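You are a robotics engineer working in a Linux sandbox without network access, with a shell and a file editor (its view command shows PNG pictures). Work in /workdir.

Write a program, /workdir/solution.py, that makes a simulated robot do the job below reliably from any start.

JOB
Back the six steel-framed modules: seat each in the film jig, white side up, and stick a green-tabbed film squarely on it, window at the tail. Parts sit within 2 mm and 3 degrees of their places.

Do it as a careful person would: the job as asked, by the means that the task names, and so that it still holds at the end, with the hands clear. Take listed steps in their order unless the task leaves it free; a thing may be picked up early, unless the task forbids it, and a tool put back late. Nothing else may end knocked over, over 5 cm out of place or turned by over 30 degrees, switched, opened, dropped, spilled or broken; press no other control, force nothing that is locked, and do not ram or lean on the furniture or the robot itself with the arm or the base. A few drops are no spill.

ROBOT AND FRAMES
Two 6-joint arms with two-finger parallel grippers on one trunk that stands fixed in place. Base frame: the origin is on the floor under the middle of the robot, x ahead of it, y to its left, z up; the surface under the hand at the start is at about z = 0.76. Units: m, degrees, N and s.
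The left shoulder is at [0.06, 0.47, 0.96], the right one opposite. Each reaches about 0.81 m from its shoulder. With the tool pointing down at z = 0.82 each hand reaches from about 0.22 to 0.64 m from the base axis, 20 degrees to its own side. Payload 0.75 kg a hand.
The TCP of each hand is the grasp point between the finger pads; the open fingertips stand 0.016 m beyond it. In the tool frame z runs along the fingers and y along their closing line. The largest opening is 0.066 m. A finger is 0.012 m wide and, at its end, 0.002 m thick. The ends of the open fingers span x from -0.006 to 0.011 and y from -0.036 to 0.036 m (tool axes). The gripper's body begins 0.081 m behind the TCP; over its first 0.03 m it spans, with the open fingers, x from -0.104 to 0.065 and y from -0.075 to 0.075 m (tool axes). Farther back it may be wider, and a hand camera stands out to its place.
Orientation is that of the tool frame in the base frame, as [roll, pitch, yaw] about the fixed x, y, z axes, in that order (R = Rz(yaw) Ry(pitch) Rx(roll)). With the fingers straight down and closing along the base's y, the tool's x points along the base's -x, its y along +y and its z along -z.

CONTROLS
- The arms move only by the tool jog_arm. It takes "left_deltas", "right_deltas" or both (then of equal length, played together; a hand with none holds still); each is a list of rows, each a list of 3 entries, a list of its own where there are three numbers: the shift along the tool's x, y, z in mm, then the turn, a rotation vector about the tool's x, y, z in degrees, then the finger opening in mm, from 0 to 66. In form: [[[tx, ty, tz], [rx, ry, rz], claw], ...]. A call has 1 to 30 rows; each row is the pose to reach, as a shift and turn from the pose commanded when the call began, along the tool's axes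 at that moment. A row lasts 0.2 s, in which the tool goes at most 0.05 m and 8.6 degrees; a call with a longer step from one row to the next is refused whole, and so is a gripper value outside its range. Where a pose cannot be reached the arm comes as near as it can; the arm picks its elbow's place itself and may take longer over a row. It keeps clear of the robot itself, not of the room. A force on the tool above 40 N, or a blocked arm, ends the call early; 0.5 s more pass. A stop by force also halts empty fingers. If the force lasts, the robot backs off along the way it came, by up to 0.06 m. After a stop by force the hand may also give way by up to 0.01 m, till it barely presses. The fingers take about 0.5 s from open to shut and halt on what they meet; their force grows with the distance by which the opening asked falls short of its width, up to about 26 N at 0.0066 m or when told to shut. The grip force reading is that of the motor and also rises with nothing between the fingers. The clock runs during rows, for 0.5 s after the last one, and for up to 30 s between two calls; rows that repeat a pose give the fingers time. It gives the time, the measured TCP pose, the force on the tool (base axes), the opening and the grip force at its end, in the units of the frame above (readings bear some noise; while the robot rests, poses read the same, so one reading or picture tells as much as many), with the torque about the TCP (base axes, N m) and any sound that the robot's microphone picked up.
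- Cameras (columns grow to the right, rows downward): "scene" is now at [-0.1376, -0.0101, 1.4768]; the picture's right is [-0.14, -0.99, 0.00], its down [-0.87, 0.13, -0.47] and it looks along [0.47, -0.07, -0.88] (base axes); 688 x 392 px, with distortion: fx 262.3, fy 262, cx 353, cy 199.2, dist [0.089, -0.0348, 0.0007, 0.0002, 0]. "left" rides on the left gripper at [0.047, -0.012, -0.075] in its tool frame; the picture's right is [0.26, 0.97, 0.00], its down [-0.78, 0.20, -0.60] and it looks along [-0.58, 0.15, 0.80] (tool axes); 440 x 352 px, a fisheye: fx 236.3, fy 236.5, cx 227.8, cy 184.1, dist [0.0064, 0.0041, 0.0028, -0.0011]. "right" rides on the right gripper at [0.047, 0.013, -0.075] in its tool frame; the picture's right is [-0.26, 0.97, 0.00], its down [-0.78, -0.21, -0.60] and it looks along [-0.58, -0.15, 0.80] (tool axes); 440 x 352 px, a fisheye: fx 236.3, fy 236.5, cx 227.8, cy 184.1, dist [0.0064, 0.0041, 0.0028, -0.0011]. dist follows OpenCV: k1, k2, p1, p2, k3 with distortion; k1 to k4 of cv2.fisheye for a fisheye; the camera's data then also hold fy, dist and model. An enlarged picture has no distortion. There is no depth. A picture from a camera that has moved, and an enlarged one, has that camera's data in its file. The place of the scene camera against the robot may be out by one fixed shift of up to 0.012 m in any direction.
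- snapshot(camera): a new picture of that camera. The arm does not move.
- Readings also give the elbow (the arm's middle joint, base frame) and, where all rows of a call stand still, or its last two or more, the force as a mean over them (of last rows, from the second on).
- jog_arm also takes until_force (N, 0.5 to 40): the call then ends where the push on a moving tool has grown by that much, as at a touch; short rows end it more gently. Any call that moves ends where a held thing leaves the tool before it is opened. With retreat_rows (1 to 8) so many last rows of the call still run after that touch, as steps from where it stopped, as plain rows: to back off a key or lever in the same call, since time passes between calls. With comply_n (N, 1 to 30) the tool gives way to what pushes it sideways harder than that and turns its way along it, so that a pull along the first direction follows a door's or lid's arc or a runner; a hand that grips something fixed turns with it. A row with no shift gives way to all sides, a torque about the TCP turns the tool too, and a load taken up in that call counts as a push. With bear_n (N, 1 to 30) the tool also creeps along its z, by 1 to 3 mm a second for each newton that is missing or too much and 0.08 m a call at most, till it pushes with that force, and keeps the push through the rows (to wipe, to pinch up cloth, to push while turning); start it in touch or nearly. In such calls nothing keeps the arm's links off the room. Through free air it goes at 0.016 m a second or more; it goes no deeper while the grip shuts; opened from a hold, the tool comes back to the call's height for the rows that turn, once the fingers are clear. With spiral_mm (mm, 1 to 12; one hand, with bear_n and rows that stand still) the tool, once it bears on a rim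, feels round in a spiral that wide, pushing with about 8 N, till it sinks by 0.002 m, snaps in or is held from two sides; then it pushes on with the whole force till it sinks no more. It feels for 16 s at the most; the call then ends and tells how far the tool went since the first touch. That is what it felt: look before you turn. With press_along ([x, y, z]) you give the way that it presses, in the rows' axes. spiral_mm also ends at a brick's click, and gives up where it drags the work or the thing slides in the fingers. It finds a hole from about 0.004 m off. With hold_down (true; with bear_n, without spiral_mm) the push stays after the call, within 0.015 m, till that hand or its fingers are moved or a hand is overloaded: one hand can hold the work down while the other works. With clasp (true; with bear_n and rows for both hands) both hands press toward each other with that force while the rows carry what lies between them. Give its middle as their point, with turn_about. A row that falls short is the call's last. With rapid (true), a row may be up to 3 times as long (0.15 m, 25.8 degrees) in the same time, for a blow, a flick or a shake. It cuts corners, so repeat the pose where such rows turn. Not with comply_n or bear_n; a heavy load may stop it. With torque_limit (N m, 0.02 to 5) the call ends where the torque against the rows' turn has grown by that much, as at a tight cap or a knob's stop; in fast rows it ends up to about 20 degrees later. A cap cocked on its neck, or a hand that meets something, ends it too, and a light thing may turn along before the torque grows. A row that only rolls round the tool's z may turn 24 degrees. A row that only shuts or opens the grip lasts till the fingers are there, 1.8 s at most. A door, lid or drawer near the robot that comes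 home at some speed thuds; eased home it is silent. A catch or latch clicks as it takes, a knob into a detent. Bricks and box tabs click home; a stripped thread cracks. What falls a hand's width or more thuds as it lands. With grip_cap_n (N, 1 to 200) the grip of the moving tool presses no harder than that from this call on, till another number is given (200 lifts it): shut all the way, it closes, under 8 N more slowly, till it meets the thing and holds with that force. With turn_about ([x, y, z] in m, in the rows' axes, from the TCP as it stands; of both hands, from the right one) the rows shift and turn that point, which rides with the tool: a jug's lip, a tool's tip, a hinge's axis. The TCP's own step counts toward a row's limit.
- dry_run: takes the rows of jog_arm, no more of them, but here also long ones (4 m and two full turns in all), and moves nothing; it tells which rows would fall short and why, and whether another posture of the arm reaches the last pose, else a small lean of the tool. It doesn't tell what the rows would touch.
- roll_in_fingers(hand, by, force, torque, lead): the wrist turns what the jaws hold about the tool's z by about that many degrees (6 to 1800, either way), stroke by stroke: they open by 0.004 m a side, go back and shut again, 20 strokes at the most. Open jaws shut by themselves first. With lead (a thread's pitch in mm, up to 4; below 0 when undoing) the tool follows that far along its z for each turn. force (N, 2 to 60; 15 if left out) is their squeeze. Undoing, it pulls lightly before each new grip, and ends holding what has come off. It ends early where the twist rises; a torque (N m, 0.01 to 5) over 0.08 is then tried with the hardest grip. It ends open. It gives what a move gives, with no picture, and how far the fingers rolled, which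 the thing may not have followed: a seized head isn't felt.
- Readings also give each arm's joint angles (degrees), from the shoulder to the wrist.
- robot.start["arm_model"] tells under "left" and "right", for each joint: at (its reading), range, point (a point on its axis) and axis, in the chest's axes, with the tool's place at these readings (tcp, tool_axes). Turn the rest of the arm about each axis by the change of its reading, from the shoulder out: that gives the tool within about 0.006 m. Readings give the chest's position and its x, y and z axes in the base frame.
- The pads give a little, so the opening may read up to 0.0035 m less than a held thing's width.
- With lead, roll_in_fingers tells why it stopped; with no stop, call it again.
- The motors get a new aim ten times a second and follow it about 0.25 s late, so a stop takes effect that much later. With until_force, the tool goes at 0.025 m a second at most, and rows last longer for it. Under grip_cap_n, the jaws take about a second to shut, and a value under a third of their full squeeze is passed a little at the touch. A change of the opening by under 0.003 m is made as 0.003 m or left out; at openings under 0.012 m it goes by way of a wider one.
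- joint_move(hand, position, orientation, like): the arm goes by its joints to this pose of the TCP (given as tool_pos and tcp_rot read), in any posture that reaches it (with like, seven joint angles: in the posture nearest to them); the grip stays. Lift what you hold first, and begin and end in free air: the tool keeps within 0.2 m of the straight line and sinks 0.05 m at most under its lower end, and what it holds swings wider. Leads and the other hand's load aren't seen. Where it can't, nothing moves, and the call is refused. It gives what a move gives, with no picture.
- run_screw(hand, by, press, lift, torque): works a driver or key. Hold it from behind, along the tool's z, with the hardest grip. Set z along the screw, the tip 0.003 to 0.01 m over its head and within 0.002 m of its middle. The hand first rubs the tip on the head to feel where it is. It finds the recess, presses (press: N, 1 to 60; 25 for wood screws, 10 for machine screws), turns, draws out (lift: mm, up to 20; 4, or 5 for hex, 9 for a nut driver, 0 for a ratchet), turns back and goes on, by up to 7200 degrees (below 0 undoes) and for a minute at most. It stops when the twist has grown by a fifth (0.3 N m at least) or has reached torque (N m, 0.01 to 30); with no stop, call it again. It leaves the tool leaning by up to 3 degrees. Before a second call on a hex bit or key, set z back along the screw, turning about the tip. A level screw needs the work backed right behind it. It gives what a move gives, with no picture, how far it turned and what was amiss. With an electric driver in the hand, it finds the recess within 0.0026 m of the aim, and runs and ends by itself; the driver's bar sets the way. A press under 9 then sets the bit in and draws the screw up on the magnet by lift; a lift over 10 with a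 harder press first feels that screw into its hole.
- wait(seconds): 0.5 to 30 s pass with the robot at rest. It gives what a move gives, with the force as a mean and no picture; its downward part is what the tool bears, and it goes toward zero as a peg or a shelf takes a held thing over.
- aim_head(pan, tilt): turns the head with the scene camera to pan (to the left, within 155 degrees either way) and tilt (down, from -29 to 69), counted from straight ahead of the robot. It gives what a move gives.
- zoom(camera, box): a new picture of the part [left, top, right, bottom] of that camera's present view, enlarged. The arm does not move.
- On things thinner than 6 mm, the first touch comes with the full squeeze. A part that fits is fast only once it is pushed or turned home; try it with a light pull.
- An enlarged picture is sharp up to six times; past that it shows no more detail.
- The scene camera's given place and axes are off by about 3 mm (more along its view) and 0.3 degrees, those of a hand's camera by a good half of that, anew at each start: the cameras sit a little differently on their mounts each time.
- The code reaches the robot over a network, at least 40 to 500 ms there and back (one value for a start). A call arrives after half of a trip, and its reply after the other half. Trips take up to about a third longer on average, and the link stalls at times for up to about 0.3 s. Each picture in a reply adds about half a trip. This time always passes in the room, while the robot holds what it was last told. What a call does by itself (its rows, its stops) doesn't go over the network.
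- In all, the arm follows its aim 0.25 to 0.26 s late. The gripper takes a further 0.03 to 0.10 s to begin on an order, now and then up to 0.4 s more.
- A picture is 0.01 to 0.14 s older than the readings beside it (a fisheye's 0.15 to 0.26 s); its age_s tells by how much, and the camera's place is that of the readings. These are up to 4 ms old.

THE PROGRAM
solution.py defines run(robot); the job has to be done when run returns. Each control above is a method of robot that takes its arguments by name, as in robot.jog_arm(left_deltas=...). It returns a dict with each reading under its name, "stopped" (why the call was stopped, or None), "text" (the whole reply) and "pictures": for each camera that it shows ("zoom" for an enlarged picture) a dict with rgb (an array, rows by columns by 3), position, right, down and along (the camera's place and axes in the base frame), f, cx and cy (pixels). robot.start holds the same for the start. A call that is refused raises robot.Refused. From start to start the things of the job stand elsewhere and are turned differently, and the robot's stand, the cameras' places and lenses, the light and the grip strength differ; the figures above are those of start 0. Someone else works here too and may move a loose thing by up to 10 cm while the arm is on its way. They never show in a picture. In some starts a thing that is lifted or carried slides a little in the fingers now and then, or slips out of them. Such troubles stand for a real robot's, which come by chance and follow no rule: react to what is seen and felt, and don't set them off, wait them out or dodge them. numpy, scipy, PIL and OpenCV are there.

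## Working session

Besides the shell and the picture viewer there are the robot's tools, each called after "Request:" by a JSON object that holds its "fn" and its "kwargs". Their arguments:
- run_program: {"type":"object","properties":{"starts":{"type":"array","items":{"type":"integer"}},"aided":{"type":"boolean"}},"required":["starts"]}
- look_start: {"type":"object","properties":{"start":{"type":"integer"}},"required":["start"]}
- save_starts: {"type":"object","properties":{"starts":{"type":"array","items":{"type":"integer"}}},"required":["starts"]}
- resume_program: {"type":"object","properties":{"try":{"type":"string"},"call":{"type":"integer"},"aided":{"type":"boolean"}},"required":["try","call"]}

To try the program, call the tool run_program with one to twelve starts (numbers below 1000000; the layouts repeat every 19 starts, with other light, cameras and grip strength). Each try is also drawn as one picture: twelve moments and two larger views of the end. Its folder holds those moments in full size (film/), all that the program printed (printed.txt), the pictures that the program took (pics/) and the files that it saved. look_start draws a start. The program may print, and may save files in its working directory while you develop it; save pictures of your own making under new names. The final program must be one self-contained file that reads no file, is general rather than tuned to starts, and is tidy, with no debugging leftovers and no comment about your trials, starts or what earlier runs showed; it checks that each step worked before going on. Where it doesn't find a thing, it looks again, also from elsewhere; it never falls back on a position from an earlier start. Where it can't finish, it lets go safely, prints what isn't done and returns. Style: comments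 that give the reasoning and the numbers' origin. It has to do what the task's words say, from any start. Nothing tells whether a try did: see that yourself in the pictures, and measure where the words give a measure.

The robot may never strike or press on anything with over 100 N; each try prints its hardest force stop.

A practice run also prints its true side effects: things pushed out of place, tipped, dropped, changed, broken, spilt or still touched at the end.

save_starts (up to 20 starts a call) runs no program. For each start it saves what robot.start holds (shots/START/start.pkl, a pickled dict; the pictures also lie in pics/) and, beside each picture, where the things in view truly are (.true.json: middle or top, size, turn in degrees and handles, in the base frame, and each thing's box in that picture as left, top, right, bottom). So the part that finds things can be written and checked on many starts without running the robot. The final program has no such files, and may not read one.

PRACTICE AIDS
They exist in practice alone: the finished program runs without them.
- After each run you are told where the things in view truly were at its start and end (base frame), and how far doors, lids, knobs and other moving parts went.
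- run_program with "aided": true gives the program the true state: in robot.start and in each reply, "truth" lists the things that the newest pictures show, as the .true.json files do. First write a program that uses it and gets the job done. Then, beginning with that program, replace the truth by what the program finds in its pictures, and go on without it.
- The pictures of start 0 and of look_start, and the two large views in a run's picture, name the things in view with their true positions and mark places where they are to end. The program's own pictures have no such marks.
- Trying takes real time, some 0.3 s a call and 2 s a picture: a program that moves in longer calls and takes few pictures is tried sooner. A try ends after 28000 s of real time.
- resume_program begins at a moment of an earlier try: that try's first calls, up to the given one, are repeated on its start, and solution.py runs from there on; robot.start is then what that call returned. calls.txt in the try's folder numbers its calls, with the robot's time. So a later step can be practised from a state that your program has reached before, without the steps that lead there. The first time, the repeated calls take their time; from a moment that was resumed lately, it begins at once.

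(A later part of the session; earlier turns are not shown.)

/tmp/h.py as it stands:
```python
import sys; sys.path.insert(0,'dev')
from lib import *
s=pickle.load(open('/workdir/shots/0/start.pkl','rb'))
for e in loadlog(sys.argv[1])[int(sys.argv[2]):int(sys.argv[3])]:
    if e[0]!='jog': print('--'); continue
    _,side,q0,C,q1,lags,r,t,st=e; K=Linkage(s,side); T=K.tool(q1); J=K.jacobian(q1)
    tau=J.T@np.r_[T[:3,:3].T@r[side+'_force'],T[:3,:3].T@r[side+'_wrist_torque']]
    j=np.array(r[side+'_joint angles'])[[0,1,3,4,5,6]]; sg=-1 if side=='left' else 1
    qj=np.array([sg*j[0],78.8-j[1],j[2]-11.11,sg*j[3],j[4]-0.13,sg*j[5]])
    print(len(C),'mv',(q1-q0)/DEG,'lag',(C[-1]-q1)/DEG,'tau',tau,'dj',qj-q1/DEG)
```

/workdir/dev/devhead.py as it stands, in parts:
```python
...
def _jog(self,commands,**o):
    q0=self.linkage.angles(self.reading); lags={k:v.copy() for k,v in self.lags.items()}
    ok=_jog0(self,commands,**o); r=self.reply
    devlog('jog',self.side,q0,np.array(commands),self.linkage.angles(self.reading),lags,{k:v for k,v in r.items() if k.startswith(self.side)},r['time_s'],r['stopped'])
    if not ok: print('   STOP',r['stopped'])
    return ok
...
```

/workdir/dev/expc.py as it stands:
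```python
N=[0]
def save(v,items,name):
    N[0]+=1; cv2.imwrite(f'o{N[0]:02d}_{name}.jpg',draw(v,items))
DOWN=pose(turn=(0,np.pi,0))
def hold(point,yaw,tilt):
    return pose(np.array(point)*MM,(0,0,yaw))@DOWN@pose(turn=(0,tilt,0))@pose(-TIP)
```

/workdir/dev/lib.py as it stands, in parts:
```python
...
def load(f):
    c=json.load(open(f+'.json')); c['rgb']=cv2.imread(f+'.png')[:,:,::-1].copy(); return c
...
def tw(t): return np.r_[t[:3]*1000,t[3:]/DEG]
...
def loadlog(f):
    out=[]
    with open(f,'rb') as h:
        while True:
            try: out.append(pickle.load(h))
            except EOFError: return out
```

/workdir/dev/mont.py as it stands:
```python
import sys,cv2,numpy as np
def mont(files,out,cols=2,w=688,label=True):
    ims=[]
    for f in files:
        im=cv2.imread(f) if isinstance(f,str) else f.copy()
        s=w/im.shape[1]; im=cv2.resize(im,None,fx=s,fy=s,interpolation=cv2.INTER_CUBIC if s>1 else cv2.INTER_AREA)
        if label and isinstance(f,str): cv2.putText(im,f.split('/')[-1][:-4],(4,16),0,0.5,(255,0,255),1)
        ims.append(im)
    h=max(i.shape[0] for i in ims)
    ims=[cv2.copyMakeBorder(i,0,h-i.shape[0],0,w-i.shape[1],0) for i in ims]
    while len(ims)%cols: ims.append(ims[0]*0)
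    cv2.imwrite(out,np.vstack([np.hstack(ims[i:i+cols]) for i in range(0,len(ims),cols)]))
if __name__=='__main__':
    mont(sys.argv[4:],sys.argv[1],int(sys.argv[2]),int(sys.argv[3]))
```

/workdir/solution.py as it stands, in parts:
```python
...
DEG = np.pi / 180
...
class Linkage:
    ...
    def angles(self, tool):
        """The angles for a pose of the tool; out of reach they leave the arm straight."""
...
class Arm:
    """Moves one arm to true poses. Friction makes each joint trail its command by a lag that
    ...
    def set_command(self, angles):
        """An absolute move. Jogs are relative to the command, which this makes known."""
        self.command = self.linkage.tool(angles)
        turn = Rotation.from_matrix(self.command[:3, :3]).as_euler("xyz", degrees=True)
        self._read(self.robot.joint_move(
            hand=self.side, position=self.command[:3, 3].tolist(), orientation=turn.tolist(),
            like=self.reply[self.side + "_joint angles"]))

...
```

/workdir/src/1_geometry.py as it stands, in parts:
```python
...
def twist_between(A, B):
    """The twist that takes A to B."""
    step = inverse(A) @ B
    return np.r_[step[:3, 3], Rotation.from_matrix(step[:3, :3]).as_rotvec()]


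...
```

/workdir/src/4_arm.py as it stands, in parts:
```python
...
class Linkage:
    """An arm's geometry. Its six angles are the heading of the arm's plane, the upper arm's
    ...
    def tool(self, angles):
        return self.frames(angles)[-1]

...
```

Request:
{"fn": "run_program", "kwargs": {"starts": [0], "aided": true}}

```text
start 0: the program ran to its end; ended at 95 s after 63 calls; force stops 0; side effects: none; picture: runs/008_start0/film.png
truly, at the start (base frame, m): steel-framed module middle [0.344, 0.325, 0.779], turned -1.0 degrees; green-tabbed film middle [0.361, -0.214, 0.783], turned -136.0 degrees; steel-framed module middle [0.347, 0.241, 0.779], turned 0.0 degrees; green-tabbed film middle [0.374, -0.322, 0.784], turned 0.0 degrees; steel-framed module middle [0.351, 0.158, 0.779], turned 5.0 degrees; green-tabbed film middle [0.318, -0.408, 0.784], turned -146.0 degrees; steel-framed module middle [0.45, 0.342, 0.779], turned -177.0 degrees; green-tabbed film middle [0.462, -0.259, 0.784], turned 0.0 degrees; steel-framed module middle [0.453, 0.258, 0.779], turned 179.0 degrees; green-tabbed film middle [0.519, -0.352, 0.784], turned 118.0 degrees; steel-framed module middle [0.457, 0.174, 0.779], turned -178.0 degrees; green-tabbed film middle [0.463, -0.463, 0.777], turned -65.0 degrees; module holder middle [0.4, 0.25, 0.768], turned -88.0 degrees; gel pick-up stick middle [0.582, 0.105, 0.822], turned 90.0 degrees; tweezer leaf middle [0.582, -0.028, 0.767], turned to 5.0 degrees (shut 5.0, open 0.0); plastic tweezers middle [0.582, -0.022, 0.762], turned 90.0 degrees
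truly, at the end (base frame, m): steel-framed module middle [0.344, 0.325, 0.779], turned -1.0 degrees; green-tabbed film middle [0.361, -0.214, 0.783], turned -136.0 degrees; steel-framed module middle [0.347, 0.241, 0.779], turned 0.0 degrees; green-tabbed film middle [0.374, -0.322, 0.784], turned 0.0 degrees; steel-framed module middle [0.351, 0.158, 0.779], turned 5.0 degrees; green-tabbed film middle [0.318, -0.408, 0.784], turned -146.0 degrees; steel-framed module middle [0.45, 0.342, 0.779], turned -177.0 degrees; green-tabbed film middle [0.462, -0.259, 0.784], turned 0.0 degrees; steel-framed module middle [0.453, 0.258, 0.779], turned 179.0 degrees; green-tabbed film middle [0.519, -0.352, 0.784], turned 118.0 degrees; steel-framed module middle [0.457, 0.174, 0.779], turned -178.0 degrees; green-tabbed film middle [0.463, -0.463, 0.777], turned -65.0 degrees; gel pick-up stick middle [0.582, 0.105, 0.822], turned 90.0 degrees; module holder middle [0.4, 0.25, 0.768], turned -88.0 degrees; picker stand middle [0.582, 0.105, 0.777], turned 90.0 degrees; fresh backing film middle [0.561, 0.185, 0.761], turned 88.0 degrees
truly, parts that move: tweezer leaf turns from 5 (shut) to 0 (open) degrees: 5 at the start, 5 to 5 on the way, 5 at the end
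```

```bash
cd /workdir; python3 /tmp/h.py runs/008_start0/dev.pkl 0 70
```

```text
3 mv [ 0.01 -0.13  0.55  0.37 -0.62  0.03] lag [ 0.    0.34  0.02  0.45 -0.37 -0.12] tau [-0.15  1.96 -1.63  0.19 -0.24 -0.06] dj [ 0.01  0.05  0.1  -0.03  0.    0.01]
3 mv [ 0.08 -0.23  0.2   0.13 -0.46  0.25] lag [ 0.07  0.37  0.07  0.57 -0.21 -0.07] tau [-0.75  1.95 -1.84  0.06 -0.45 -0.07] dj [-0.07 -0.01 -0.   -0.06 -0.04  0.07]
3 mv [ 0.16 -0.12  0.3   0.14 -0.44  0.22] lag [ 0.06  0.29  0.02  0.68 -0.08  0.01] tau [ 0.17  2.38 -1.87  0.34 -0.19 -0.08] dj [-0.03  0.01  0.1  -0.09 -0.2   0.14]
3 mv [ 0.06 -0.3   0.09  0.4  -0.11  0.34] lag [ 0.15  0.39  0.18  0.54 -0.26 -0.03] tau [-0.31  1.72 -1.61  0.15 -0.33 -0.04] dj [ 0.01  0.01  0.11 -0.09 -0.09  0.21]
3 mv [ 0.11 -0.16  0.28  0.45 -0.14  0.23] lag [ 0.19  0.36  0.15  0.34 -0.42  0.04] tau [-0.33  1.48 -1.25  0.05 -0.19 -0.1 ] dj [-0.    0.07  0.03 -0.14 -0.15  0.17]
3 mv [ 0.26 -0.07  0.38  0.11 -0.62  0.31] lag [ 0.08  0.23  0.02  0.48 -0.11  0.03] tau [ 0.09  2.07 -1.92  0.32 -0.33 -0.08] dj [ 0.03  0.05  0.04 -0.05 -0.03  0.16]
3 mv [ 0.05 -0.33  0.2   0.55 -0.15  0.16] lag [ 0.17  0.36  0.07  0.18 -0.26  0.17] tau [ 0.32  1.43 -1.43  0.29 -0.28 -0.06] dj [-0.02 -0.02  0.05 -0.1  -0.08  0.2 ]
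3 mv [ 0.26 -0.1   0.35  0.12 -0.6   0.3 ] lag [ 0.07  0.26 -0.04  0.31  0.04  0.17] tau [-0.43  1.86 -1.74  0.14 -0.36 -0.07] dj [-0.08  0.08  0.09 -0.02 -0.08  0.1 ]
3 mv [-0.04 -0.28  0.26  0.49 -0.03  0.03] lag [ 0.25  0.34 -0.04  0.07 -0.23  0.44] tau [ 0.43  1.57 -1.2   0.23 -0.03 -0.08] dj [-0.04  0.06  0.04 -0.11 -0.15  0.17]
3 mv [ 0.19 -0.1   0.33  0.12 -0.6   0.33] lag [ 0.21  0.24 -0.12  0.19  0.07  0.41] tau [-0.21  1.92 -1.69  0.16 -0.3  -0.13] dj [-0.03  0.06  0.11 -0.04 -0.05  0.04]
3 mv [-0.   -0.32  0.2   0.64 -0.07  0.12] lag [ 0.36  0.36 -0.07 -0.2  -0.15  0.58] tau [-0.65  2.26 -1.87  0.16 -0.33 -0.06] dj [ 0.07  0.08  0.01 -0.18 -0.08  0.22]
3 mv [ 0.38 -0.19  0.04 -0.35 -0.16  1.  ] lag [ 0.13  0.36  0.14  0.4  -0.29 -0.12] tau [-0.26  1.58 -1.03  0.28  0.02  0.05] dj [-0.01 -0.03  0.07 -0.03 -0.12  0.11]
3 mv [ 0.11 -0.16  0.53  0.37 -0.64  0.08] lag [ 0.17  0.32 -0.14  0.28  0.05  0.1 ] tau [-0.06  1.26 -0.81  0.07  0.08 -0.09] dj [-0.02  0.03  0.04 -0.1  -0.08  0.14]
3 mv [ 0.06 -0.25  0.11  0.36 -0.12  0.26] lag [ 0.26  0.36 -0.    0.17 -0.13  0.14] tau [ 0.07  1.52 -1.31  0.23 -0.21 -0.04] dj [ 0.02 -0.02  0.03 -0.06 -0.06  0.08]
3 mv [ 0.19 -0.14  0.45  0.34 -0.61  0.2 ] lag [ 0.22  0.31 -0.21  0.08  0.17  0.24] tau [-0.74  1.37 -1.56  0.03 -0.48 -0.08] dj [ 0.03  0.02  0.07 -0.1  -0.05  0.07]
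3 mv [ 0.15 -0.22  0.26  0.09 -0.15  0.67] lag [ 0.22  0.33 -0.21  0.24  0.03 -0.13] tau [0.19 0.48 0.29 0.1  0.22 0.07] dj [ 0.08  0.05  0.02 -0.19  0.    0.2 ]
3 mv [ 0.07 -0.09 -0.12 -0.31  0.62 -0.02] lag [-0.    0.62 -0.34  0.3  -0.3  -0.42] tau [-0.2   0.55  0.7  -0.14  0.68  0.02] dj [ 0.    0.03  0.14 -0.08 -0.12  0.12]
3 mv [-0.03  0.02  0.   -0.03 -0.08 -0.71] lag [-0.12  0.8  -0.59  0.08  0.08 -0.01] tau [ 0.71 -0.4   1.33 -0.12  0.64  0.03] dj [ 0.04  0.02  0.14 -0.05 -0.14  0.02]
3 mv [-0.19 -0.01 -0.16 -0.18  0.53 -0.05] lag [-0.07  1.01 -0.68  0.01 -0.15 -0.26] tau [ 0.94 -1.7   2.98 -0.32  1.24  0.05] dj [ 0.03  0.02  0.2  -0.07 -0.17  0.07]
3 mv [-0.16  0.03 -0.01 -0.13  0.09 -0.82] lag [-0.06  1.18 -0.92 -0.11  0.06  0.26] tau [ 0.36 -1.26  2.09 -0.51  0.76 -0.12] dj [-0.01 -0.    0.11 -0.14 -0.06  0.19]
3 mv [-0.08  0.01 -0.3  -0.04  0.26 -0.09] lag [-0.13  1.37 -0.88 -0.32  0.1   0.05] tau [ 0.88 -1.85  2.29 -0.15  0.79  0.09] dj [-0.03  0.08  0.1  -0.1  -0.03  0.18]
3 mv [-0.15 -0.01 -0.24 -0.4   0.35 -0.26] lag [-0.14  1.57 -0.89 -0.17  0.05  0.01] tau [ 0.47 -1.89  1.77 -0.17  0.38  0.09] dj [ 0.02  0.09  0.14 -0.1  -0.07  0.05]
3 mv [-0.16  0.11 -0.19 -0.47  0.1  -0.39] lag [-0.13  1.66 -0.95  0.05  0.25  0.11] tau [-0.38 -1.7  -0.4  -0.14 -0.77 -0.04] dj [-0.02 -0.03 -0.07 -0.13  0.03  0.14]
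3 mv [-0.15  0.18 -0.09 -0.13  0.03 -0.2 ] lag [-0.13  1.67 -1.12 -0.07  0.52  0.01] tau [-0.3  -2.37  0.49 -0.17 -0.64  0.07] dj [-0.07 -0.01  0.01 -0.   -0.01  0.04]
3 mv [-0.1   0.07 -0.44 -0.56  0.77 -0.19] lag [-0.18  1.81 -0.93  0.24  0.04 -0.1 ] tau [-0.25 -2.96  1.94 -0.49  0.1   0.05] dj [ 0.03  0.02  0.05 -0.04 -0.08  0.13]
3 mv [-0.09  0.17 -0.17  0.07  0.21 -0.08] lag [-0.24  1.84 -1.01 -0.09  0.14 -0.32] tau [-0.05 -2.45  0.92 -0.14 -0.43  0.08] dj [ 0.01  0.05  0.02 -0.11 -0.09  0.11]
3 mv [-0.21  0.13 -0.3  -0.17  0.3  -0.68] lag [-0.19  1.9  -0.96 -0.16  0.14  0.06] tau [ 0.28 -2.83  1.63 -0.2  -0.06  0.08] dj [ 0.02  0.12  0.12 -0.14 -0.18  0.19]
3 mv [-0.16  0.28 -0.19 -0.2   0.26 -0.52] lag [-0.18  1.82 -1.02 -0.21  0.18  0.27] tau [-0.16 -2.29  1.05 -0.22 -0.28  0.07] dj [-0.02  0.03  0.01 -0.14 -0.05  0.21]
3 mv [-0.23  0.05 -0.39 -0.18  0.44  0.01] lag [-0.1   1.97 -0.88 -0.28  0.04 -0.04] tau [ 0.02 -2.96  1.59 -0.28 -0.17  0.06] dj [ 0.01 -0.01  0.   -0.16  0.02  0.19]
3 mv [-0.07  0.27 -0.04 -0.12  0.08 -0.56] lag [-0.17  1.9  -1.08 -0.41  0.26  0.22] tau [ 0.37 -2.67  1.48 -0.17 -0.1   0.06] dj [-0.02  0.02 -0.05 -0.14 -0.06  0.15]
3 mv [-0.12  0.27 -0.49 -0.91  0.27  0.17] lag [-0.21  1.84 -0.85  0.24  0.29 -0.26] tau [-0.19 -2.58  0.74 -0.42 -0.57 -0.09] dj [-0.    0.05  0.03 -0.03 -0.03  0.08]
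3 mv [-0.19  0.16 -0.17  0.06  0.48 -0.68] lag [-0.17  1.88 -0.92 -0.07  0.11  0.12] tau [ 0.57 -2.66  1.44 -0.2  -0.12  0.02] dj [-0.02 -0.    0.01 -0.1  -0.01  0.16]
--
3 mv [ 0.53  1.16  0.8   0.43 -0.01  1.37] lag [ 0.04  1.92 -0.02  0.5   0.02 -0.15] tau [-1.09 -0.31 -3.21  0.14 -2.24 -0.1 ] dj [-0.04  0.03  0.11 -0.03  0.   -0.02]
3 mv [ 0.    0.05  0.05  0.   -0.01 -0.  ] lag [ 0.04  1.87 -0.08  0.5   0.03 -0.15] tau [-0.55 -0.99 -2.01  0.1  -1.64 -0.06] dj [-0.05 -0.01  0.05 -0.03  0.01 -0.01]
3 mv [-0.66  0.01 -0.83 -0.29 -0.   -1.27] lag [-0.04  0.66 -0.95 -0.22  0.14  0.02] tau [ 0.35 -1.53  3.17 -0.43  1.49  0.05] dj [ 0.02 -0.03  0.08 -0.05  0.01  0.05]
3 mv [-0.   -0.02 -0.09 -0.03  0.06  0.04] lag [-0.03  0.67 -0.86 -0.19  0.07 -0.03] tau [ 0.67 -0.65  2.61 -0.24  1.49  0.06] dj [ 0.02 -0.01  0.07 -0.02 -0.05  0.01]
3 mv [ 0.61  0.04  1.07  0.67 -0.06  0.81] lag [ 0.09  1.84 -0.23  0.14  0.03  0.26] tau [-0.62 -0.88 -2.5   0.14 -2.09 -0.08] dj [ 0.01  0.05 -0.   -0.09 -0.09  0.2 ]
3 mv [ 0.    0.05  0.05  0.   -0.01 -0.  ] lag [ 0.09  1.79 -0.29  0.14  0.04  0.26] tau [-0.77 -1.03 -2.29  0.09 -2.01 -0.05] dj [ 0.01  0.01 -0.06 -0.09  0.02  0.2 ]
3 mv [-0.51 -0.02 -1.28 -0.99  0.36 -0.43] lag [-0.14  0.61 -0.71  0.12 -0.22 -0.4 ] tau [ 0.64 -0.99  3.01 -0.27  1.54  0.12] dj [ 0.01  0.02  0.02 -0.11 -0.04  0.13]
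3 mv [ 0.01  0.01 -0.02 -0.06 -0.07  0.06] lag [-0.16  0.6  -0.69  0.18 -0.15 -0.46] tau [ 0.93 -1.11  2.94 -0.23  1.51  0.05] dj [-0.    0.01 -0.06 -0.05  0.03  0.07]
3 mv [ 0.46  0.09  1.46  1.   -0.52  0.51] lag [ 0.12  1.71 -0.45  0.18  0.28  0.12] tau [-1.18 -0.44 -2.92  0.1  -2.11 -0.08] dj [ 0.04  0.02 -0.02 -0.05 -0.05  0.16]
3 mv [ 0.01  0.02  0.02 -0.    0.    0.01] lag [ 0.11  1.68 -0.46  0.18  0.28  0.11] tau [-1.02 -0.63 -2.57  0.14 -1.96 -0.04] dj [ 0.03 -0.    0.07 -0.05 -0.05  0.15]
3 mv [-0.45  0.01 -1.25 -1.02  0.28 -0.62] lag [-0.18  0.47 -0.92  0.2   0.09 -0.37] tau [ 0.88 -0.84  3.01 -0.26  1.64  0.05] dj [-0.02 -0.02  0.11 -0.03 -0.03  0.07]
3 mv [-0.   -0.02 -0.08 -0.02  0.05  0.03] lag [-0.18  0.49 -0.84  0.22  0.04 -0.4 ] tau [ 1.02 -0.7   3.02 -0.27  1.72  0.01] dj [-0.02  0.01  0.09 -0.   -0.08  0.03]
3 mv [ 0.28  0.05  1.26  1.32 -0.08  0.05] lag [ 0.29  1.64 -0.4  -0.1   0.02  0.65] tau [-0.55 -0.39 -2.83  0.26 -1.89 -0.08] dj [ 0.    0.05  0.03 -0.13 -0.    0.19]
3 mv [ 0.01  0.01  0.02  0.   -0.01  0.  ] lag [ 0.28  1.62 -0.42 -0.1   0.03  0.65] tau [-0.96 -0.52 -2.45  0.08 -1.78 -0.06] dj [-0.    0.04  0.01 -0.13  0.01  0.19]
3 mv [-0.38  0.01 -0.98 -0.99  0.15 -0.52] lag [-0.08  0.42 -1.14 -0.11 -0.02  0.07] tau [ 0.7  -0.93  3.   -0.29  1.59  0.06] dj [-0.02  0.03  0.09 -0.04 -0.14  0.1 ]
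3 mv [-0.04 -0.02 -0.04  0.12  0.01 -0.1 ] lag [-0.03  0.44 -1.1  -0.23 -0.02  0.17] tau [ 1.28 -0.7   2.75 -0.09  1.56  0.06] dj [ 0.02  0.05  0.03 -0.16 -0.14  0.21]
3 mv [ 0.69  0.06  0.79  0.32 -0.05  1.48] lag [ 0.02  1.58 -0.19  0.45 -0.08 -0.21] tau [-1.43 -0.7  -2.58 -0.08 -2.05 -0.11] dj [-0.06 -0.    0.04  0.02 -0.1   0.03]
3 mv [ 0.    0.04  0.06  0.01 -0.02 -0.01] lag [ 0.02  1.54 -0.25  0.44 -0.05 -0.2 ] tau [-1.13 -0.12 -2.69  0.06 -1.88 -0.1 ] dj [ 0.03 -0.04  0.08  0.02 -0.08  0.04]
3 mv [-0.62 -0.03 -1.03 -0.72  0.21 -1.07] lag [-0.11  0.37 -0.93  0.16 -0.16 -0.23] tau [ 0.72 -1.03  3.1  -0.22  1.74  0.11] dj [ 0.05 -0.01  0.1  -0.17 -0.08  0.2 ]
3 mv [ 0.01  0.   -0.04 -0.04 -0.02 -0.04] lag [-0.12  0.37 -0.89  0.2  -0.14 -0.19] tau [ 0.32 -0.23  1.72 -0.17  1.17  0.02] dj [ 0.04 -0.01  0.04 -0.13 -0.07  0.14]
--
7 mv [ 0.43  0.01  1.04  1.   -0.21  0.71] lag [ 0.2   1.57 -0.22  0.2  -0.03  0.2 ] tau [-0.72  0.01 -2.99  0.3  -1.91 -0.04] dj [ 0.01  0.08  0.11 -0.13 -0.06  0.14]
7 mv [-0.38 -0.   -0.98 -0.87  0.11 -0.78] lag [-0.16  0.37 -0.95  0.06 -0.04 -0.12] tau [ 0.71 -0.18  1.84 -0.03  1.37  0.08] dj [-0.    0.09  0.08 -0.06 -0.06  0.01]
7 mv [ 0.42  0.03  0.95  0.93 -0.16  0.53] lag [ 0.16  1.54 -0.2   0.13  0.02  0.45] tau [-0.87 -0.58 -2.07 -0.01 -1.69 -0.08] dj [-0.02  0.05  0.03 -0.09 -0.01  0.18]
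7 mv [-0.47 -0.08 -1.2  -1.03  0.25 -0.61] lag [-0.1   0.42 -0.7   0.17 -0.14 -0.04] tau [ 0.63  0.32  1.43 -0.11  1.29 -0.01] dj [-0.05  0.03  0.03 -0.06 -0.06  0.09]
7 mv [ 0.45  0.    1.18  0.89 -0.41  0.91] lag [ 0.18  1.62 -0.18  0.28  0.17  0.14] tau [-0.96 -0.48 -2.46  0.09 -1.75 -0.08] dj [ 0.    0.03  0.05 -0.05 -0.06  0.08]
7 mv [-0.43 -0.   -1.06 -0.85  0.29 -0.63] lag [-0.13  0.42 -0.82  0.13 -0.02 -0.33] tau [ 0.95 -0.99  3.39 -0.3   1.89  0.07] dj [ 0.03  0.03  0.   -0.   -0.05  0.1 ]
7 mv [ 0.34  0.02  1.06  1.   -0.22  0.37] lag [ 0.28  1.6  -0.18  0.13  0.1   0.39] tau [-1.33 -0.2  -3.11  0.18 -2.09 -0.03] dj [-0.01  0.01  0.05 -0.1  -0.03  0.13]
7 mv [-0.34 -0.   -1.14 -0.89  0.32 -0.65] lag [-0.13  0.4  -0.75  0.03 -0.12 -0.06] tau [ 0.79 -0.46  2.93 -0.24  1.81  0.07] dj [ 0.03  0.02  0.08 -0.1  -0.04  0.08]
7 mv [ 0.37  0.02  0.96  0.56 -0.1   0.63] lag [ 0.24  1.58 -0.01  0.47 -0.12  0.42] tau [-0.92 -0.29 -1.97  0.   -1.61 -0.04] dj [ 0.05 -0.    0.02 -0.06 -0.04  0.15]
7 mv [-0.56 -0.02 -0.81 -0.26  0.22 -0.87] lag [ 0.06  0.41 -0.9  -0.27 -0.24  0.18] tau [ 1.21 -0.14  2.79 -0.11  1.92  0.04] dj [ 0.02  0.02  0.03 -0.1   0.04  0.22]
```

```bash
cd /workdir; cat > /tmp/h2.py <<'E'
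import sys; sys.path.insert(0,'dev')
from lib import *
s=pickle.load(open('/workdir/shots/0/start.pkl','rb')); prev=None
for e in loadlog(sys.argv[1])[int(sys.argv[2]):int(sys.argv[3])]:
    if e[0]!='jog': print('--'); continue
    _,side,q0,C,q1,lags,r,t,st=e; K=Linkage(s,side); T=K.tool(q1); Cc=K.tool(C[-1])
    print('cmdstep',tw(twist_between(prev,Cc)) if prev is not None else '','moved',tw(twist_between(K.tool(q0),T)),'cmd-meas',tw(twist_between(T,Cc)),r[side+'_tcp_rot'],r[side+'_joint angles']); prev=Cc
E
python3 /tmp/h2.py runs/008_start0/dev.pkl 0 32; head -12 runs/008_start0/calls.txt | cut -c1-400
```

```text
cmdstep  moved [ 1.84  0.75  2.97  0.   -0.09  0.52] cmd-meas [-3.12 -0.92 -2.45  0.46 -0.64  0.02] [-179.4, 30.3, -179.8] [55.2, 23.2, 0.0, 89.9, -31.1, 52.5, 71.4]
cmdstep [ 0.53  1.35  2.84 -0.17 -0.02  0.51] moved [0.89 0.13 2.72 0.05 0.   0.43] cmd-meas [-3.51  0.3  -2.31  0.23 -0.67  0.1 ] [-179.6, 30.3, 179.7] [55.2, 23.5, 0.0, 90.0, -31.2, 52.0, 71.1]
cmdstep [ 0.56  1.35  2.84 -0.17 -0.02  0.51] moved [0.52 1.02 2.47 0.   0.   0.35] cmd-meas [-3.51  0.64 -1.93  0.06 -0.69  0.27] [-179.8, 30.3, 179.3] [55.0, 23.6, 0.0, 90.4, -31.3, 51.4, 70.8]
cmdstep [ 0.59  1.35  2.83 -0.17 -0.02  0.51] moved [ 0.46  0.92  2.74 -0.3  -0.1   0.69] cmd-meas [-3.4   1.11 -1.82  0.18 -0.61  0.09] [179.5, 30.4, 178.5] [54.9, 23.9, 0.0, 90.5, -31.7, 51.4, 70.4]
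cmdstep [ 0.62  1.34  2.82 -0.17 -0.01  0.52] moved [ 0.48  1.9   2.52 -0.35 -0.11  0.6 ] cmd-meas [-3.29  0.59 -1.5   0.35 -0.51  0.  ] [178.8, 30.5, 177.8] [54.8, 24.0, 0.0, 90.7, -32.1, 51.2, 70.2]
cmdstep [ 0.65  1.34  2.81 -0.16 -0.01  0.52] moved [ 0.15  1.39  2.73  0.1  -0.01  0.34] cmd-meas [-2.8   0.54 -1.41  0.08 -0.51  0.18] [178.7, 30.5, 177.4] [54.5, 24.1, 0.0, 91.1, -32.3, 50.7, 69.9]
cmdstep [ 0.68  1.34  2.8  -0.16 -0.    0.52] moved [ 0.95  1.36  3.3  -0.39 -0.12  0.69] cmd-meas [-3.1   0.56 -1.89  0.31 -0.4   0.01] [177.9, 30.6, 176.6] [54.5, 24.5, 0.0, 91.3, -32.8, 50.5, 69.7]
cmdstep [ 0.71  1.33  2.79 -0.16  0.    0.52] moved [ 0.17  1.28  2.74  0.1  -0.01  0.34] cmd-meas [-2.57  0.61 -1.82  0.04 -0.39  0.18] [177.8, 30.6, 176.2] [54.3, 24.5, 0.0, 91.7, -33.0, 49.9, 69.5]
cmdstep [ 0.74  1.33  2.78 -0.16  0.    0.52] moved [ 1.85  1.28  2.79 -0.44 -0.03  0.6 ] cmd-meas [-3.69  0.71 -1.82  0.32 -0.36  0.1 ] [177.0, 30.6, 175.5] [54.3, 24.8, 0.0, 91.9, -33.4, 49.8, 69.4]
cmdstep [ 0.77  1.32  2.77 -0.16  0.01  0.52] moved [ 0.45  0.74  2.45  0.15 -0.02  0.43] cmd-meas [-3.38  1.29 -1.48  0.01 -0.33  0.2 ] [176.9, 30.6, 175.0] [54.1, 24.9, 0.0, 92.3, -33.6, 49.3, 69.2]
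cmdstep [ 0.8   1.32  2.76 -0.15  0.01  0.53] moved [ 1.17  1.29  2.98 -0.44 -0.15  0.77] cmd-meas [-3.75  1.39 -1.67  0.29 -0.17 -0.05] [176.0, 30.7, 174.1] [54.0, 25.2, 0.0, 92.4, -34.1, 49.2, 68.9]
cmdstep [ 0.83  1.31  2.76 -0.15  0.02  0.53] moved [ 0.07  1.95  2.78 -0.1   0.36  0.54] cmd-meas [-2.98  0.76 -1.7   0.23 -0.52 -0.06] [175.6, 30.3, 173.5] [53.7, 25.5, 0.0, 92.5, -33.9, 49.0, 68.0]
cmdstep [ 0.86  1.3   2.75 -0.15  0.02  0.53] moved [ 1.77  1.07  3.23  0.   -0.04  0.52] cmd-meas [-3.9   1.01 -2.17  0.07 -0.46 -0.05] [175.3, 30.3, 172.9] [53.6, 25.6, 0.0, 93.0, -34.2, 48.4, 67.9]
cmdstep [ 0.89  1.3   2.74 -0.15  0.02  0.53] moved [ 0.67  0.89  2.35 -0.25 -0.05  0.6 ] cmd-meas [-3.68  1.46 -1.77  0.17 -0.39 -0.13] [174.7, 30.3, 172.2] [53.5, 25.9, 0.0, 93.1, -34.6, 48.3, 67.7]
cmdstep [ 0.92  1.29  2.73 -0.15  0.03  0.53] moved [ 1.07  1.41  3.11  0.   -0.05  0.52] cmd-meas [-3.83  1.36 -2.14  0.02 -0.31 -0.11] [174.4, 30.3, 171.6] [53.3, 26.0, 0.0, 93.6, -34.9, 47.7, 67.5]
cmdstep [ 0.95  1.28  2.72 -0.14  0.03  0.53] moved [ 1.68  1.63  2.9  -0.25  0.22  0.81] cmd-meas [-4.54  1.08 -2.33  0.12 -0.5  -0.39] [173.7, 30.0, 170.7] [53.1, 26.2, 0.0, 93.8, -34.9, 47.6, 66.7]
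cmdstep [-0.96 -1.27 -2.72  0.14 -0.03 -0.53] moved [ 0.96  1.77  0.45 -0.5   0.44 -0.3 ] cmd-meas [-6.4  -1.93 -5.58  0.77 -0.96 -0.62] [173.4, 29.6, 171.1] [53.1, 26.3, 0.0, 93.8, -34.7, 48.1, 66.8]
cmdstep [-0.94 -1.27 -2.73  0.15 -0.03 -0.53] moved [ 0.06 -0.5  -0.21  0.1  -0.02 -0.7 ] cmd-meas [-7.33 -2.75 -8.13  0.82 -0.96 -0.45] [173.9, 29.7, 171.9] [53.1, 26.3, 0.0, 93.8, -34.7, 48.0, 67.6]
cmdstep [-0.91 -1.28 -2.74  0.15 -0.02 -0.53] moved [ 1.06 -0.39 -1.11 -0.25  0.21 -0.06] cmd-meas [-9.21 -3.56 -9.84  1.22 -1.18 -0.91] [173.7, 29.5, 172.0] [53.3, 26.3, 0.0, 93.7, -34.5, 48.5, 67.6]
cmdstep [-0.88 -1.29 -2.75  0.15 -0.02 -0.53] moved [ 0.96 -0.99 -0.77  0.06  0.08 -0.78] cmd-meas [-10.94  -3.95 -11.87   1.33  -1.27  -0.66] [174.2, 29.5, 172.9] [53.5, 26.3, 0.0, 93.6, -34.3, 48.7, 68.3]
cmdstep [-0.85 -1.29 -2.76  0.15 -0.02 -0.53] moved [-1.07 -0.84 -1.33  0.   -0.08 -0.18] cmd-meas [-10.68  -4.36 -13.33   1.49  -1.2   -1.  ] [174.3, 29.6, 173.1] [53.6, 26.2, 0.0, 93.3, -34.3, 49.0, 68.4]
cmdstep [-0.82 -1.3  -2.77  0.15 -0.01 -0.53] moved [ 0.71 -1.13 -1.21  0.    0.25 -0.5 ] cmd-meas [-12.06  -4.55 -14.99   1.65  -1.45  -1.02] [174.6, 29.4, 173.7] [53.7, 26.2, 0.0, 93.1, -33.9, 49.3, 68.8]
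cmdstep [-0.79 -1.31 -2.78  0.16 -0.01 -0.52] moved [ 0.33 -1.96 -1.99  0.31  0.16 -0.69] cmd-meas [-13.04  -4.04 -15.85   1.52  -1.6   -0.85] [175.3, 29.3, 174.5] [53.9, 26.2, 0.0, 92.7, -33.4, 49.5, 69.1]
cmdstep [-0.76 -1.31 -2.79  0.16 -0.   -0.52] moved [-0.36 -1.4  -2.1   0.25 -0.08 -0.27] cmd-meas [-13.38  -4.   -16.56   1.43  -1.52  -1.1 ] [175.7, 29.4, 174.8] [54.1, 26.0, 0.0, 92.7, -33.4, 49.5, 69.4]
cmdstep [-0.73 -1.32 -2.8   0.16 -0.   -0.52] moved [-0.07 -0.43 -2.3  -0.19  0.35 -0.67] cmd-meas [-13.83  -4.92 -17.21   1.8   -1.85  -0.94] [175.9, 29.1, 175.6] [54.1, 25.9, 0.0, 92.3, -32.8, 50.2, 69.5]
cmdstep [-0.7  -1.32 -2.8   0.16  0.   -0.52] moved [-1.3  -0.54 -2.07  0.05 -0.19 -0.1 ] cmd-meas [-13.21  -5.63 -17.96   1.92  -1.65  -1.36] [176.0, 29.3, 175.7] [54.2, 25.7, 0.0, 92.1, -32.8, 50.4, 69.6]
cmdstep [-0.67 -1.33 -2.81  0.16  0.01 -0.52] moved [-0.57 -1.78 -2.68  0.16 -0.05 -0.79] cmd-meas [-13.2   -5.3  -18.13   1.95  -1.57  -1.08] [176.6, 29.4, 176.6] [54.4, 25.5, 0.0, 91.9, -32.6, 50.6, 70.2]
cmdstep [-0.64 -1.33 -2.82  0.17  0.01 -0.52] moved [-0.86 -1.26 -3.27  0.21 -0.06 -0.7 ] cmd-meas [-12.87  -5.48 -17.71   1.92  -1.48  -0.89] [177.2, 29.5, 177.4] [54.6, 25.3, 0.0, 91.6, -32.4, 51.0, 70.7]
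cmdstep [-0.61 -1.33 -2.83  0.17  0.02 -0.51] moved [-0.29 -1.83 -2.46  0.05  0.   -0.09] cmd-meas [-13.13  -4.92 -18.14   2.05  -1.46  -1.32] [177.3, 29.5, 177.5] [54.8, 25.3, 0.0, 91.2, -32.2, 51.5, 70.7]
cmdstep [-0.58 -1.34 -2.84  0.17  0.02 -0.51] moved [-0.77 -0.61 -2.35  0.21 -0.07 -0.7 ] cmd-meas [-12.84  -5.75 -18.65   2.03  -1.35  -1.13] [177.9, 29.6, 178.3] [54.9, 25.0, 0.0, 91.1, -32.1, 51.5, 71.3]
cmdstep [-0.54 -1.34 -2.85  0.17  0.02 -0.51] moved [-0.74 -2.79 -4.06  0.56  0.32 -0.6 ] cmd-meas [-12.46  -4.49 -17.53   1.66  -1.64  -1.03] [178.8, 29.3, 179.0] [55.0, 24.7, 0.0, 90.7, -31.3, 51.8, 71.2]
cmdstep [-0.51 -1.34 -2.86  0.17  0.03 -0.51] moved [-0.3  -0.37 -2.36 -0.14 -0.09 -0.61] cmd-meas [-12.59  -5.46 -18.06   1.99  -1.51  -0.92] [179.0, 29.4, 179.7] [55.2, 24.6, 0.0, 90.5, -31.3, 52.3, 71.8]
1 1.6 s joint_move
2 3.0 s jog_arm
3 4.4 s jog_arm
4 5.8 s jog_arm
5 7.1 s jog_arm
6 8.5 s jog_arm
7 9.9 s jog_arm
8 11.3 s jog_arm
9 12.6 s jog_arm
10 14.0 s jog_arm
11 15.4 s jog_arm
12 16.8 s jog_arm
```

```bash
cd /workdir; cat > dev/exp2.py <<'E'
def run(robot):
    A=Arm(robot,'left'); G=hold((420,100,900),0,-30*DEG); q=A.linkage.angles(G)
    A.set_command(q+A.LAG); c=q+A.LAG
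    d=np.array([0.15,-0.2,0.25,0.25,-0.3,0.3])*DEG
    c=c+d*10; A._jog([c]*3)
    for k in range(110): c=c+d*0.3; A._jog([c]*3)
E
cat src/[1-4]_*.py dev/devhead.py dev/expc.py dev/exp2.py > solution.py
cat > dev/plot.py <<'E'
import cv2,numpy as np
def plot(series,out,w=1400,h=130,x=None):
    ims=[]
    for name,y in series:
        y=np.asarray(y,float); xx=np.arange(len(y)) if x is None else np.asarray(x)
        im=np.full((h,w,3),255,np.uint8); lo,hi=y.min(),y.max()+1e-9
        P=np.c_[20+(xx-xx.min())/np.ptp(xx)*(w-40),h-8-(y-lo)/(hi-lo)*(h-26)].astype(np.int32)
        if x is None: cv2.polylines(im,[P],False,(200,100,0),1)
        for p in P: cv2.circle(im,tuple(p),2,(0,0,200),-1)
        cv2.putText(im,f'{name} {lo:.2f}..{hi:.2f}',(4,13),0,0.5,(0,0,0),1); im[-1]=0; ims.append(im)
    cv2.imwrite(out,np.vstack(ims))
E
cat > /tmp/h3.py <<'E'
import sys; sys.path.insert(0,'dev')
from lib import *
from plot import plot
s=pickle.load(open('/workdir/shots/0/start.pkl','rb')); K=Linkage(s,'left')
E=loadlog(sys.argv[1])[1:]; C=np.array([e[3][-1] for e in E]); Q=np.array([e[4] for e in E]); lag=np.median(C-Q,0); print(lag/DEG,np.std(C-Q,0)/DEG)
X=[]
for c,q in zip(C,Q):
    A,B=K.tool(c),K.tool(q+lag); X.append(np.r_[(B-A)[:3,3]*1000,Rotation.from_matrix(B[:3,:3]@A[:3,:3].T).as_rotvec(degrees=True)])
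X=np.array(X); print(X.std(0))
plot([(n,X[:,i]) for i,n in enumerate('x y z rx ry rz'.split())]+[('lag%d'%i,(C-Q)[:,i]/DEG) for i in range(6)],'v/a.png',h=110)
for c in C[[0,-1]]: T=K.tool(c); print(T[:3,3]*1000,Rotation.from_matrix(T[:3,:3]).as_euler('xyz',degrees=True),Rotation.from_matrix(T[:3,:3]).as_quat()*100)
E
```

```text
(no output)
```

Request:
{"fn": "run_program", "kwargs": {"starts": [0], "aided": true}}

```text
start 0: the program ran to its end; ended at 154 s after 112 calls; force stops 0; side effects: none; picture: runs/009_start0/film.png
truly, at the start (base frame, m): steel-framed module middle [0.344, 0.325, 0.779], turned -1.0 degrees; green-tabbed film middle [0.361, -0.214, 0.783], turned -136.0 degrees; steel-framed module middle [0.347, 0.241, 0.779], turned 0.0 degrees; green-tabbed film middle [0.374, -0.322, 0.784], turned 0.0 degrees; steel-framed module middle [0.351, 0.158, 0.779], turned 5.0 degrees; green-tabbed film middle [0.318, -0.408, 0.784], turned -146.0 degrees; steel-framed module middle [0.45, 0.342, 0.779], turned -177.0 degrees; green-tabbed film middle [0.462, -0.259, 0.784], turned 0.0 degrees; steel-framed module middle [0.453, 0.258, 0.779], turned 179.0 degrees; green-tabbed film middle [0.519, -0.352, 0.784], turned 118.0 degrees; steel-framed module middle [0.457, 0.174, 0.779], turned -178.0 degrees; green-tabbed film middle [0.463, -0.463, 0.777], turned -65.0 degrees; module holder middle [0.4, 0.25, 0.768], turned -88.0 degrees; gel pick-up stick middle [0.582, 0.105, 0.822], turned 90.0 degrees; tweezer leaf middle [0.582, -0.028, 0.767], turned to 5.0 degrees (shut 5.0, open 0.0); plastic tweezers middle [0.582, -0.022, 0.762], turned 90.0 degrees
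truly, at the end (base frame, m): steel-framed module middle [0.344, 0.325, 0.779], turned -1.0 degrees; green-tabbed film middle [0.361, -0.214, 0.783], turned -136.0 degrees; steel-framed module middle [0.347, 0.241, 0.779], turned 0.0 degrees; green-tabbed film middle [0.374, -0.322, 0.784], turned 0.0 degrees; steel-framed module middle [0.351, 0.158, 0.779], turned 5.0 degrees; green-tabbed film middle [0.318, -0.408, 0.784], turned -146.0 degrees; steel-framed module middle [0.45, 0.342, 0.779], turned -177.0 degrees; green-tabbed film middle [0.462, -0.259, 0.784], turned 0.0 degrees; steel-framed module middle [0.453, 0.258, 0.779], turned 179.0 degrees; green-tabbed film middle [0.519, -0.352, 0.784], turned 118.0 degrees; steel-framed module middle [0.457, 0.174, 0.779], turned -178.0 degrees; green-tabbed film middle [0.463, -0.463, 0.777], turned -65.0 degrees; module holder middle [0.4, 0.25, 0.768], turned -88.0 degrees; fresh backing film middle [0.561, 0.185, 0.761], turned 88.0 degrees; fresh backing film middle [0.564, 0.257, 0.761], turned 88.0 degrees; gel pick-up stick middle [0.582, 0.105, 0.822], turned 90.0 degrees
truly, parts that move: tweezer leaf turns from 5 (shut) to 0 (open) degrees: 5 at the start, 5 to 5 on the way, 5 at the end
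```

```bash
cd /workdir; python3 /tmp/h3.py runs/009_start0/dev.pkl
```

```text
[ 0.16  0.25 -0.28  0.15 -0.02  0.21] [0.06 0.11 0.17 0.24 0.14 0.31]
[0.49 0.55 0.67 0.11 0.15 0.13]
[426.97 111.14 900.44] [176.64  30.91 174.57] [ 3.79 96.27  1.56 26.74]
[441.62 161.59 813.06] [163.7   25.55 155.2 ] [17.67 94.96  8.8  24.35]
```

View /workdir/v/a.png

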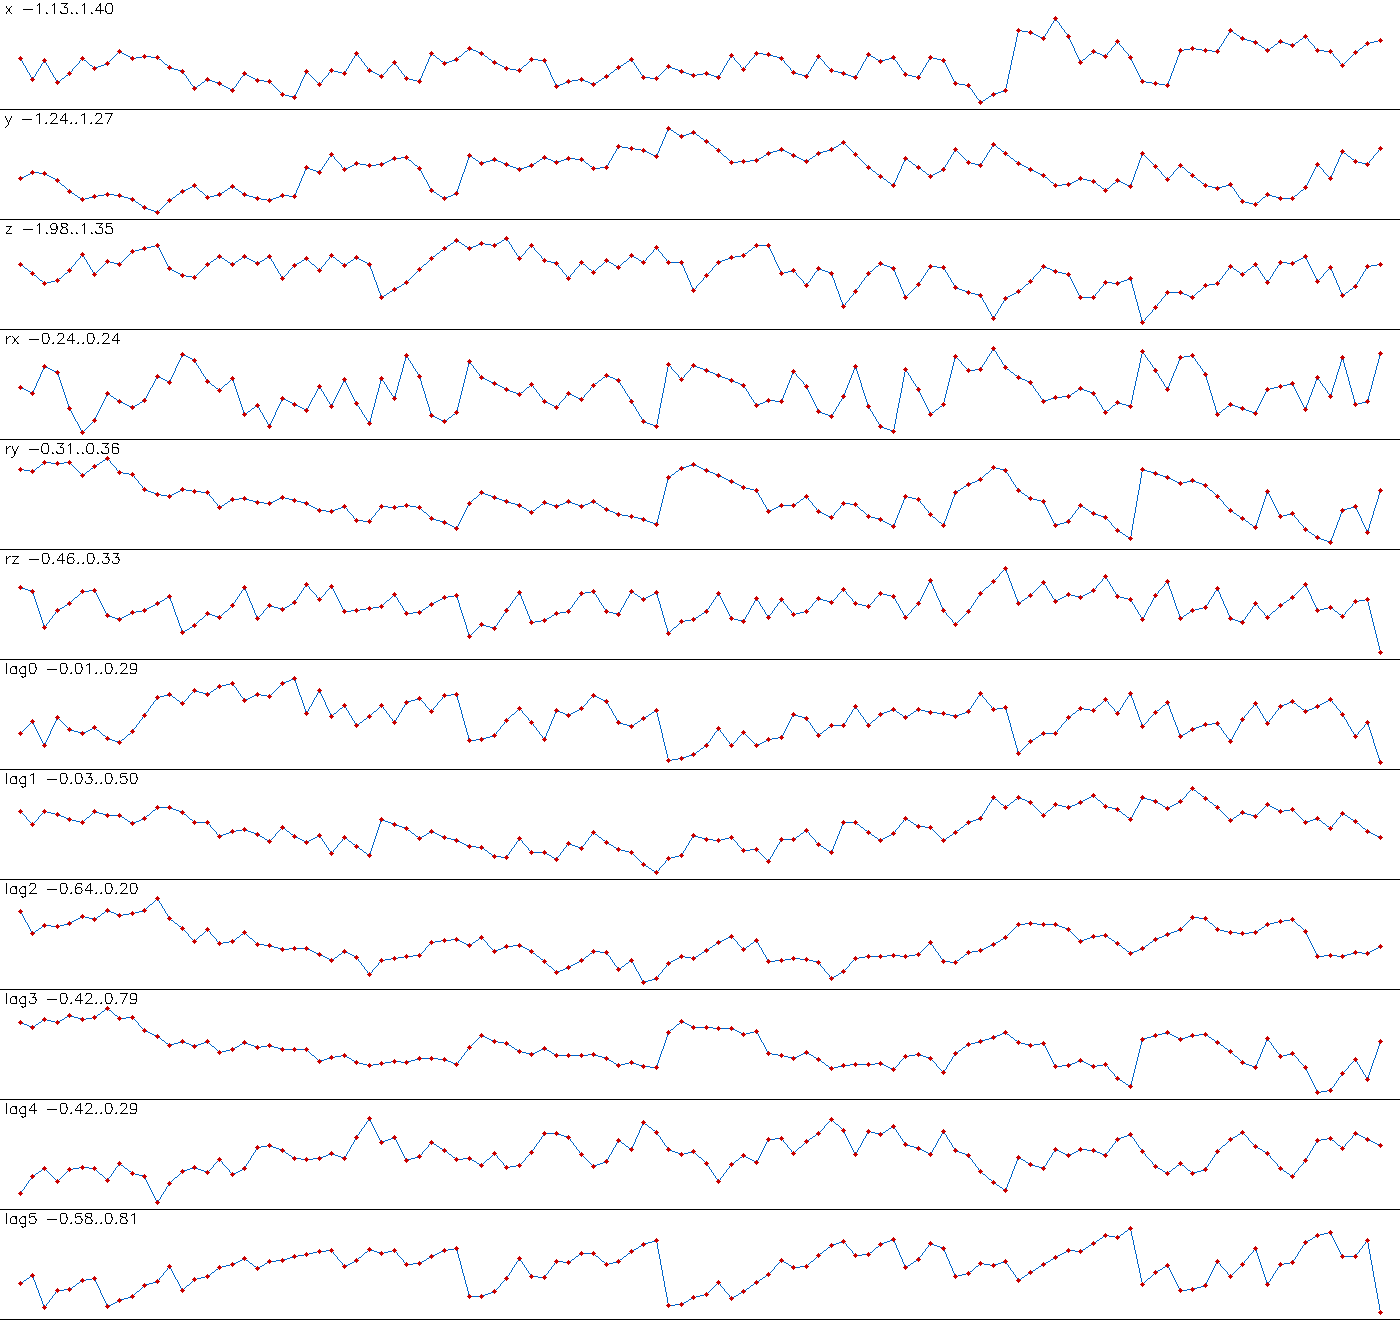

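```bash
cd /workdir; cat >> /tmp/h3.py <<'E'
Ts=np.array([K.tool(c) for c in C]); Rs=Rotation.from_matrix(Ts[:,:3,:3]); M=np.array([K.tool(q+lag) for q in Q]); Rm=Rotation.from_matrix(M[:,:3,:3])
def scan(name,v,res,steps):
    d=np.diff(res); best=[]
    for st in steps:
        e=np.diff(np.round(v/st)*st-v); best.append((np.corrcoef(d,e)[0,1],st))
    print(name,[(round(a,2),round(b,5)) for a,b in sorted(best)[::-1][:3]])
for i in range(3): scan('p%d'%i,Ts[:,i,3]*1000,(M-Ts)[:,i,3]*1000,np.arange(0.5,4,0.0005))
for i in range(4): scan('q%d'%i,Rs.as_quat()[:,i],(Rm.as_quat()-Rs.as_quat())[:,i],np.arange(0.001,0.012,0.00001))
for i in range(3): scan('e%d'%i,Rs.as_euler('xyz',degrees=True)[:,i],(Rm.as_euler('xyz',degrees=True)-Rs.as_euler('xyz',degrees=True))[:,i],np.arange(0.2,1.2,0.001))
for i in range(3):
  for j in range(3): scan('R%d%d'%(i,j),Ts[:,i,j],(M-Ts)[:,i,j],np.arange(0.004,0.02,0.00002))
E
python3 /tmp/h3.py runs/009_start0/dev.pkl 2>&1 | sed 's/np.float64//g'
```

```text
[ 0.16  0.25 -0.28  0.15 -0.02  0.21] [0.06 0.11 0.17 0.24 0.14 0.31]
[0.49 0.55 0.67 0.11 0.15 0.13]
[426.97 111.14 900.44] [176.64  30.91 174.57] [ 3.79 96.27  1.56 26.74]
[441.62 161.59 813.06] [163.7   25.55 155.2 ] [17.67 94.96  8.8  24.35]
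p0 [((0.41), (2.425)), ((0.41), (2.4385)), ((0.4), (3.089))]
p1 [((0.39), (2.6695)), ((0.36), (2.7195)), ((0.36), (2.719))]
p2 [((0.36), (3.7415)), ((0.36), (3.758)), ((0.36), (1.5435))]
q0 [((0.34), (0.0011)), ((0.32), (0.00206)), ((0.32), (0.00606))]
q1 [((0.31), (0.00416)), ((0.3), (0.0028)), ((0.28), (0.00228))]
q2 [((0.31), (0.00808)), ((0.3), (0.00568)), ((0.29), (0.00265))]
q3 [((0.55), (0.01066)), ((0.44), (0.00706)), ((0.39), (0.00341))]
e0 [((0.38), (0.332)), ((0.33), (0.652)), ((0.31), (0.33))]
e1 [((0.4), (0.741)), ((0.4), (0.245)), ((0.4), (0.247))]
e2 [((0.32), (1.016)), ((0.32), (0.5)), ((0.3), (0.931))]
R00 [((0.3), (0.01118)), ((0.27), (0.0196)), ((0.27), (0.00862))]
R01 [((0.32), (0.016)), ((0.29), (0.00536)), ((0.28), (0.01604))]
R02 [((0.48), (0.006)), ((0.47), (0.01822)), ((0.47), (0.01758))]
R10 [((0.35), (0.01538)), ((0.35), (0.0154)), ((0.35), (0.01326))]
R11 [((0.35), (0.01634)), ((0.31), (0.01724)), ((0.3), (0.0129))]
R12 [((0.27), (0.01706)), ((0.27), (0.01704)), ((0.27), (0.01702))]
R20 [((0.46), (0.01152)), ((0.44), (0.01182)), ((0.43), (0.01936))]
R21 [((0.33), (0.00988)), ((0.31), (0.00986)), ((0.31), (0.00504))]
R22 [((0.46), (0.01708)), ((0.46), (0.01554)), ((0.46), (0.015))]
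```

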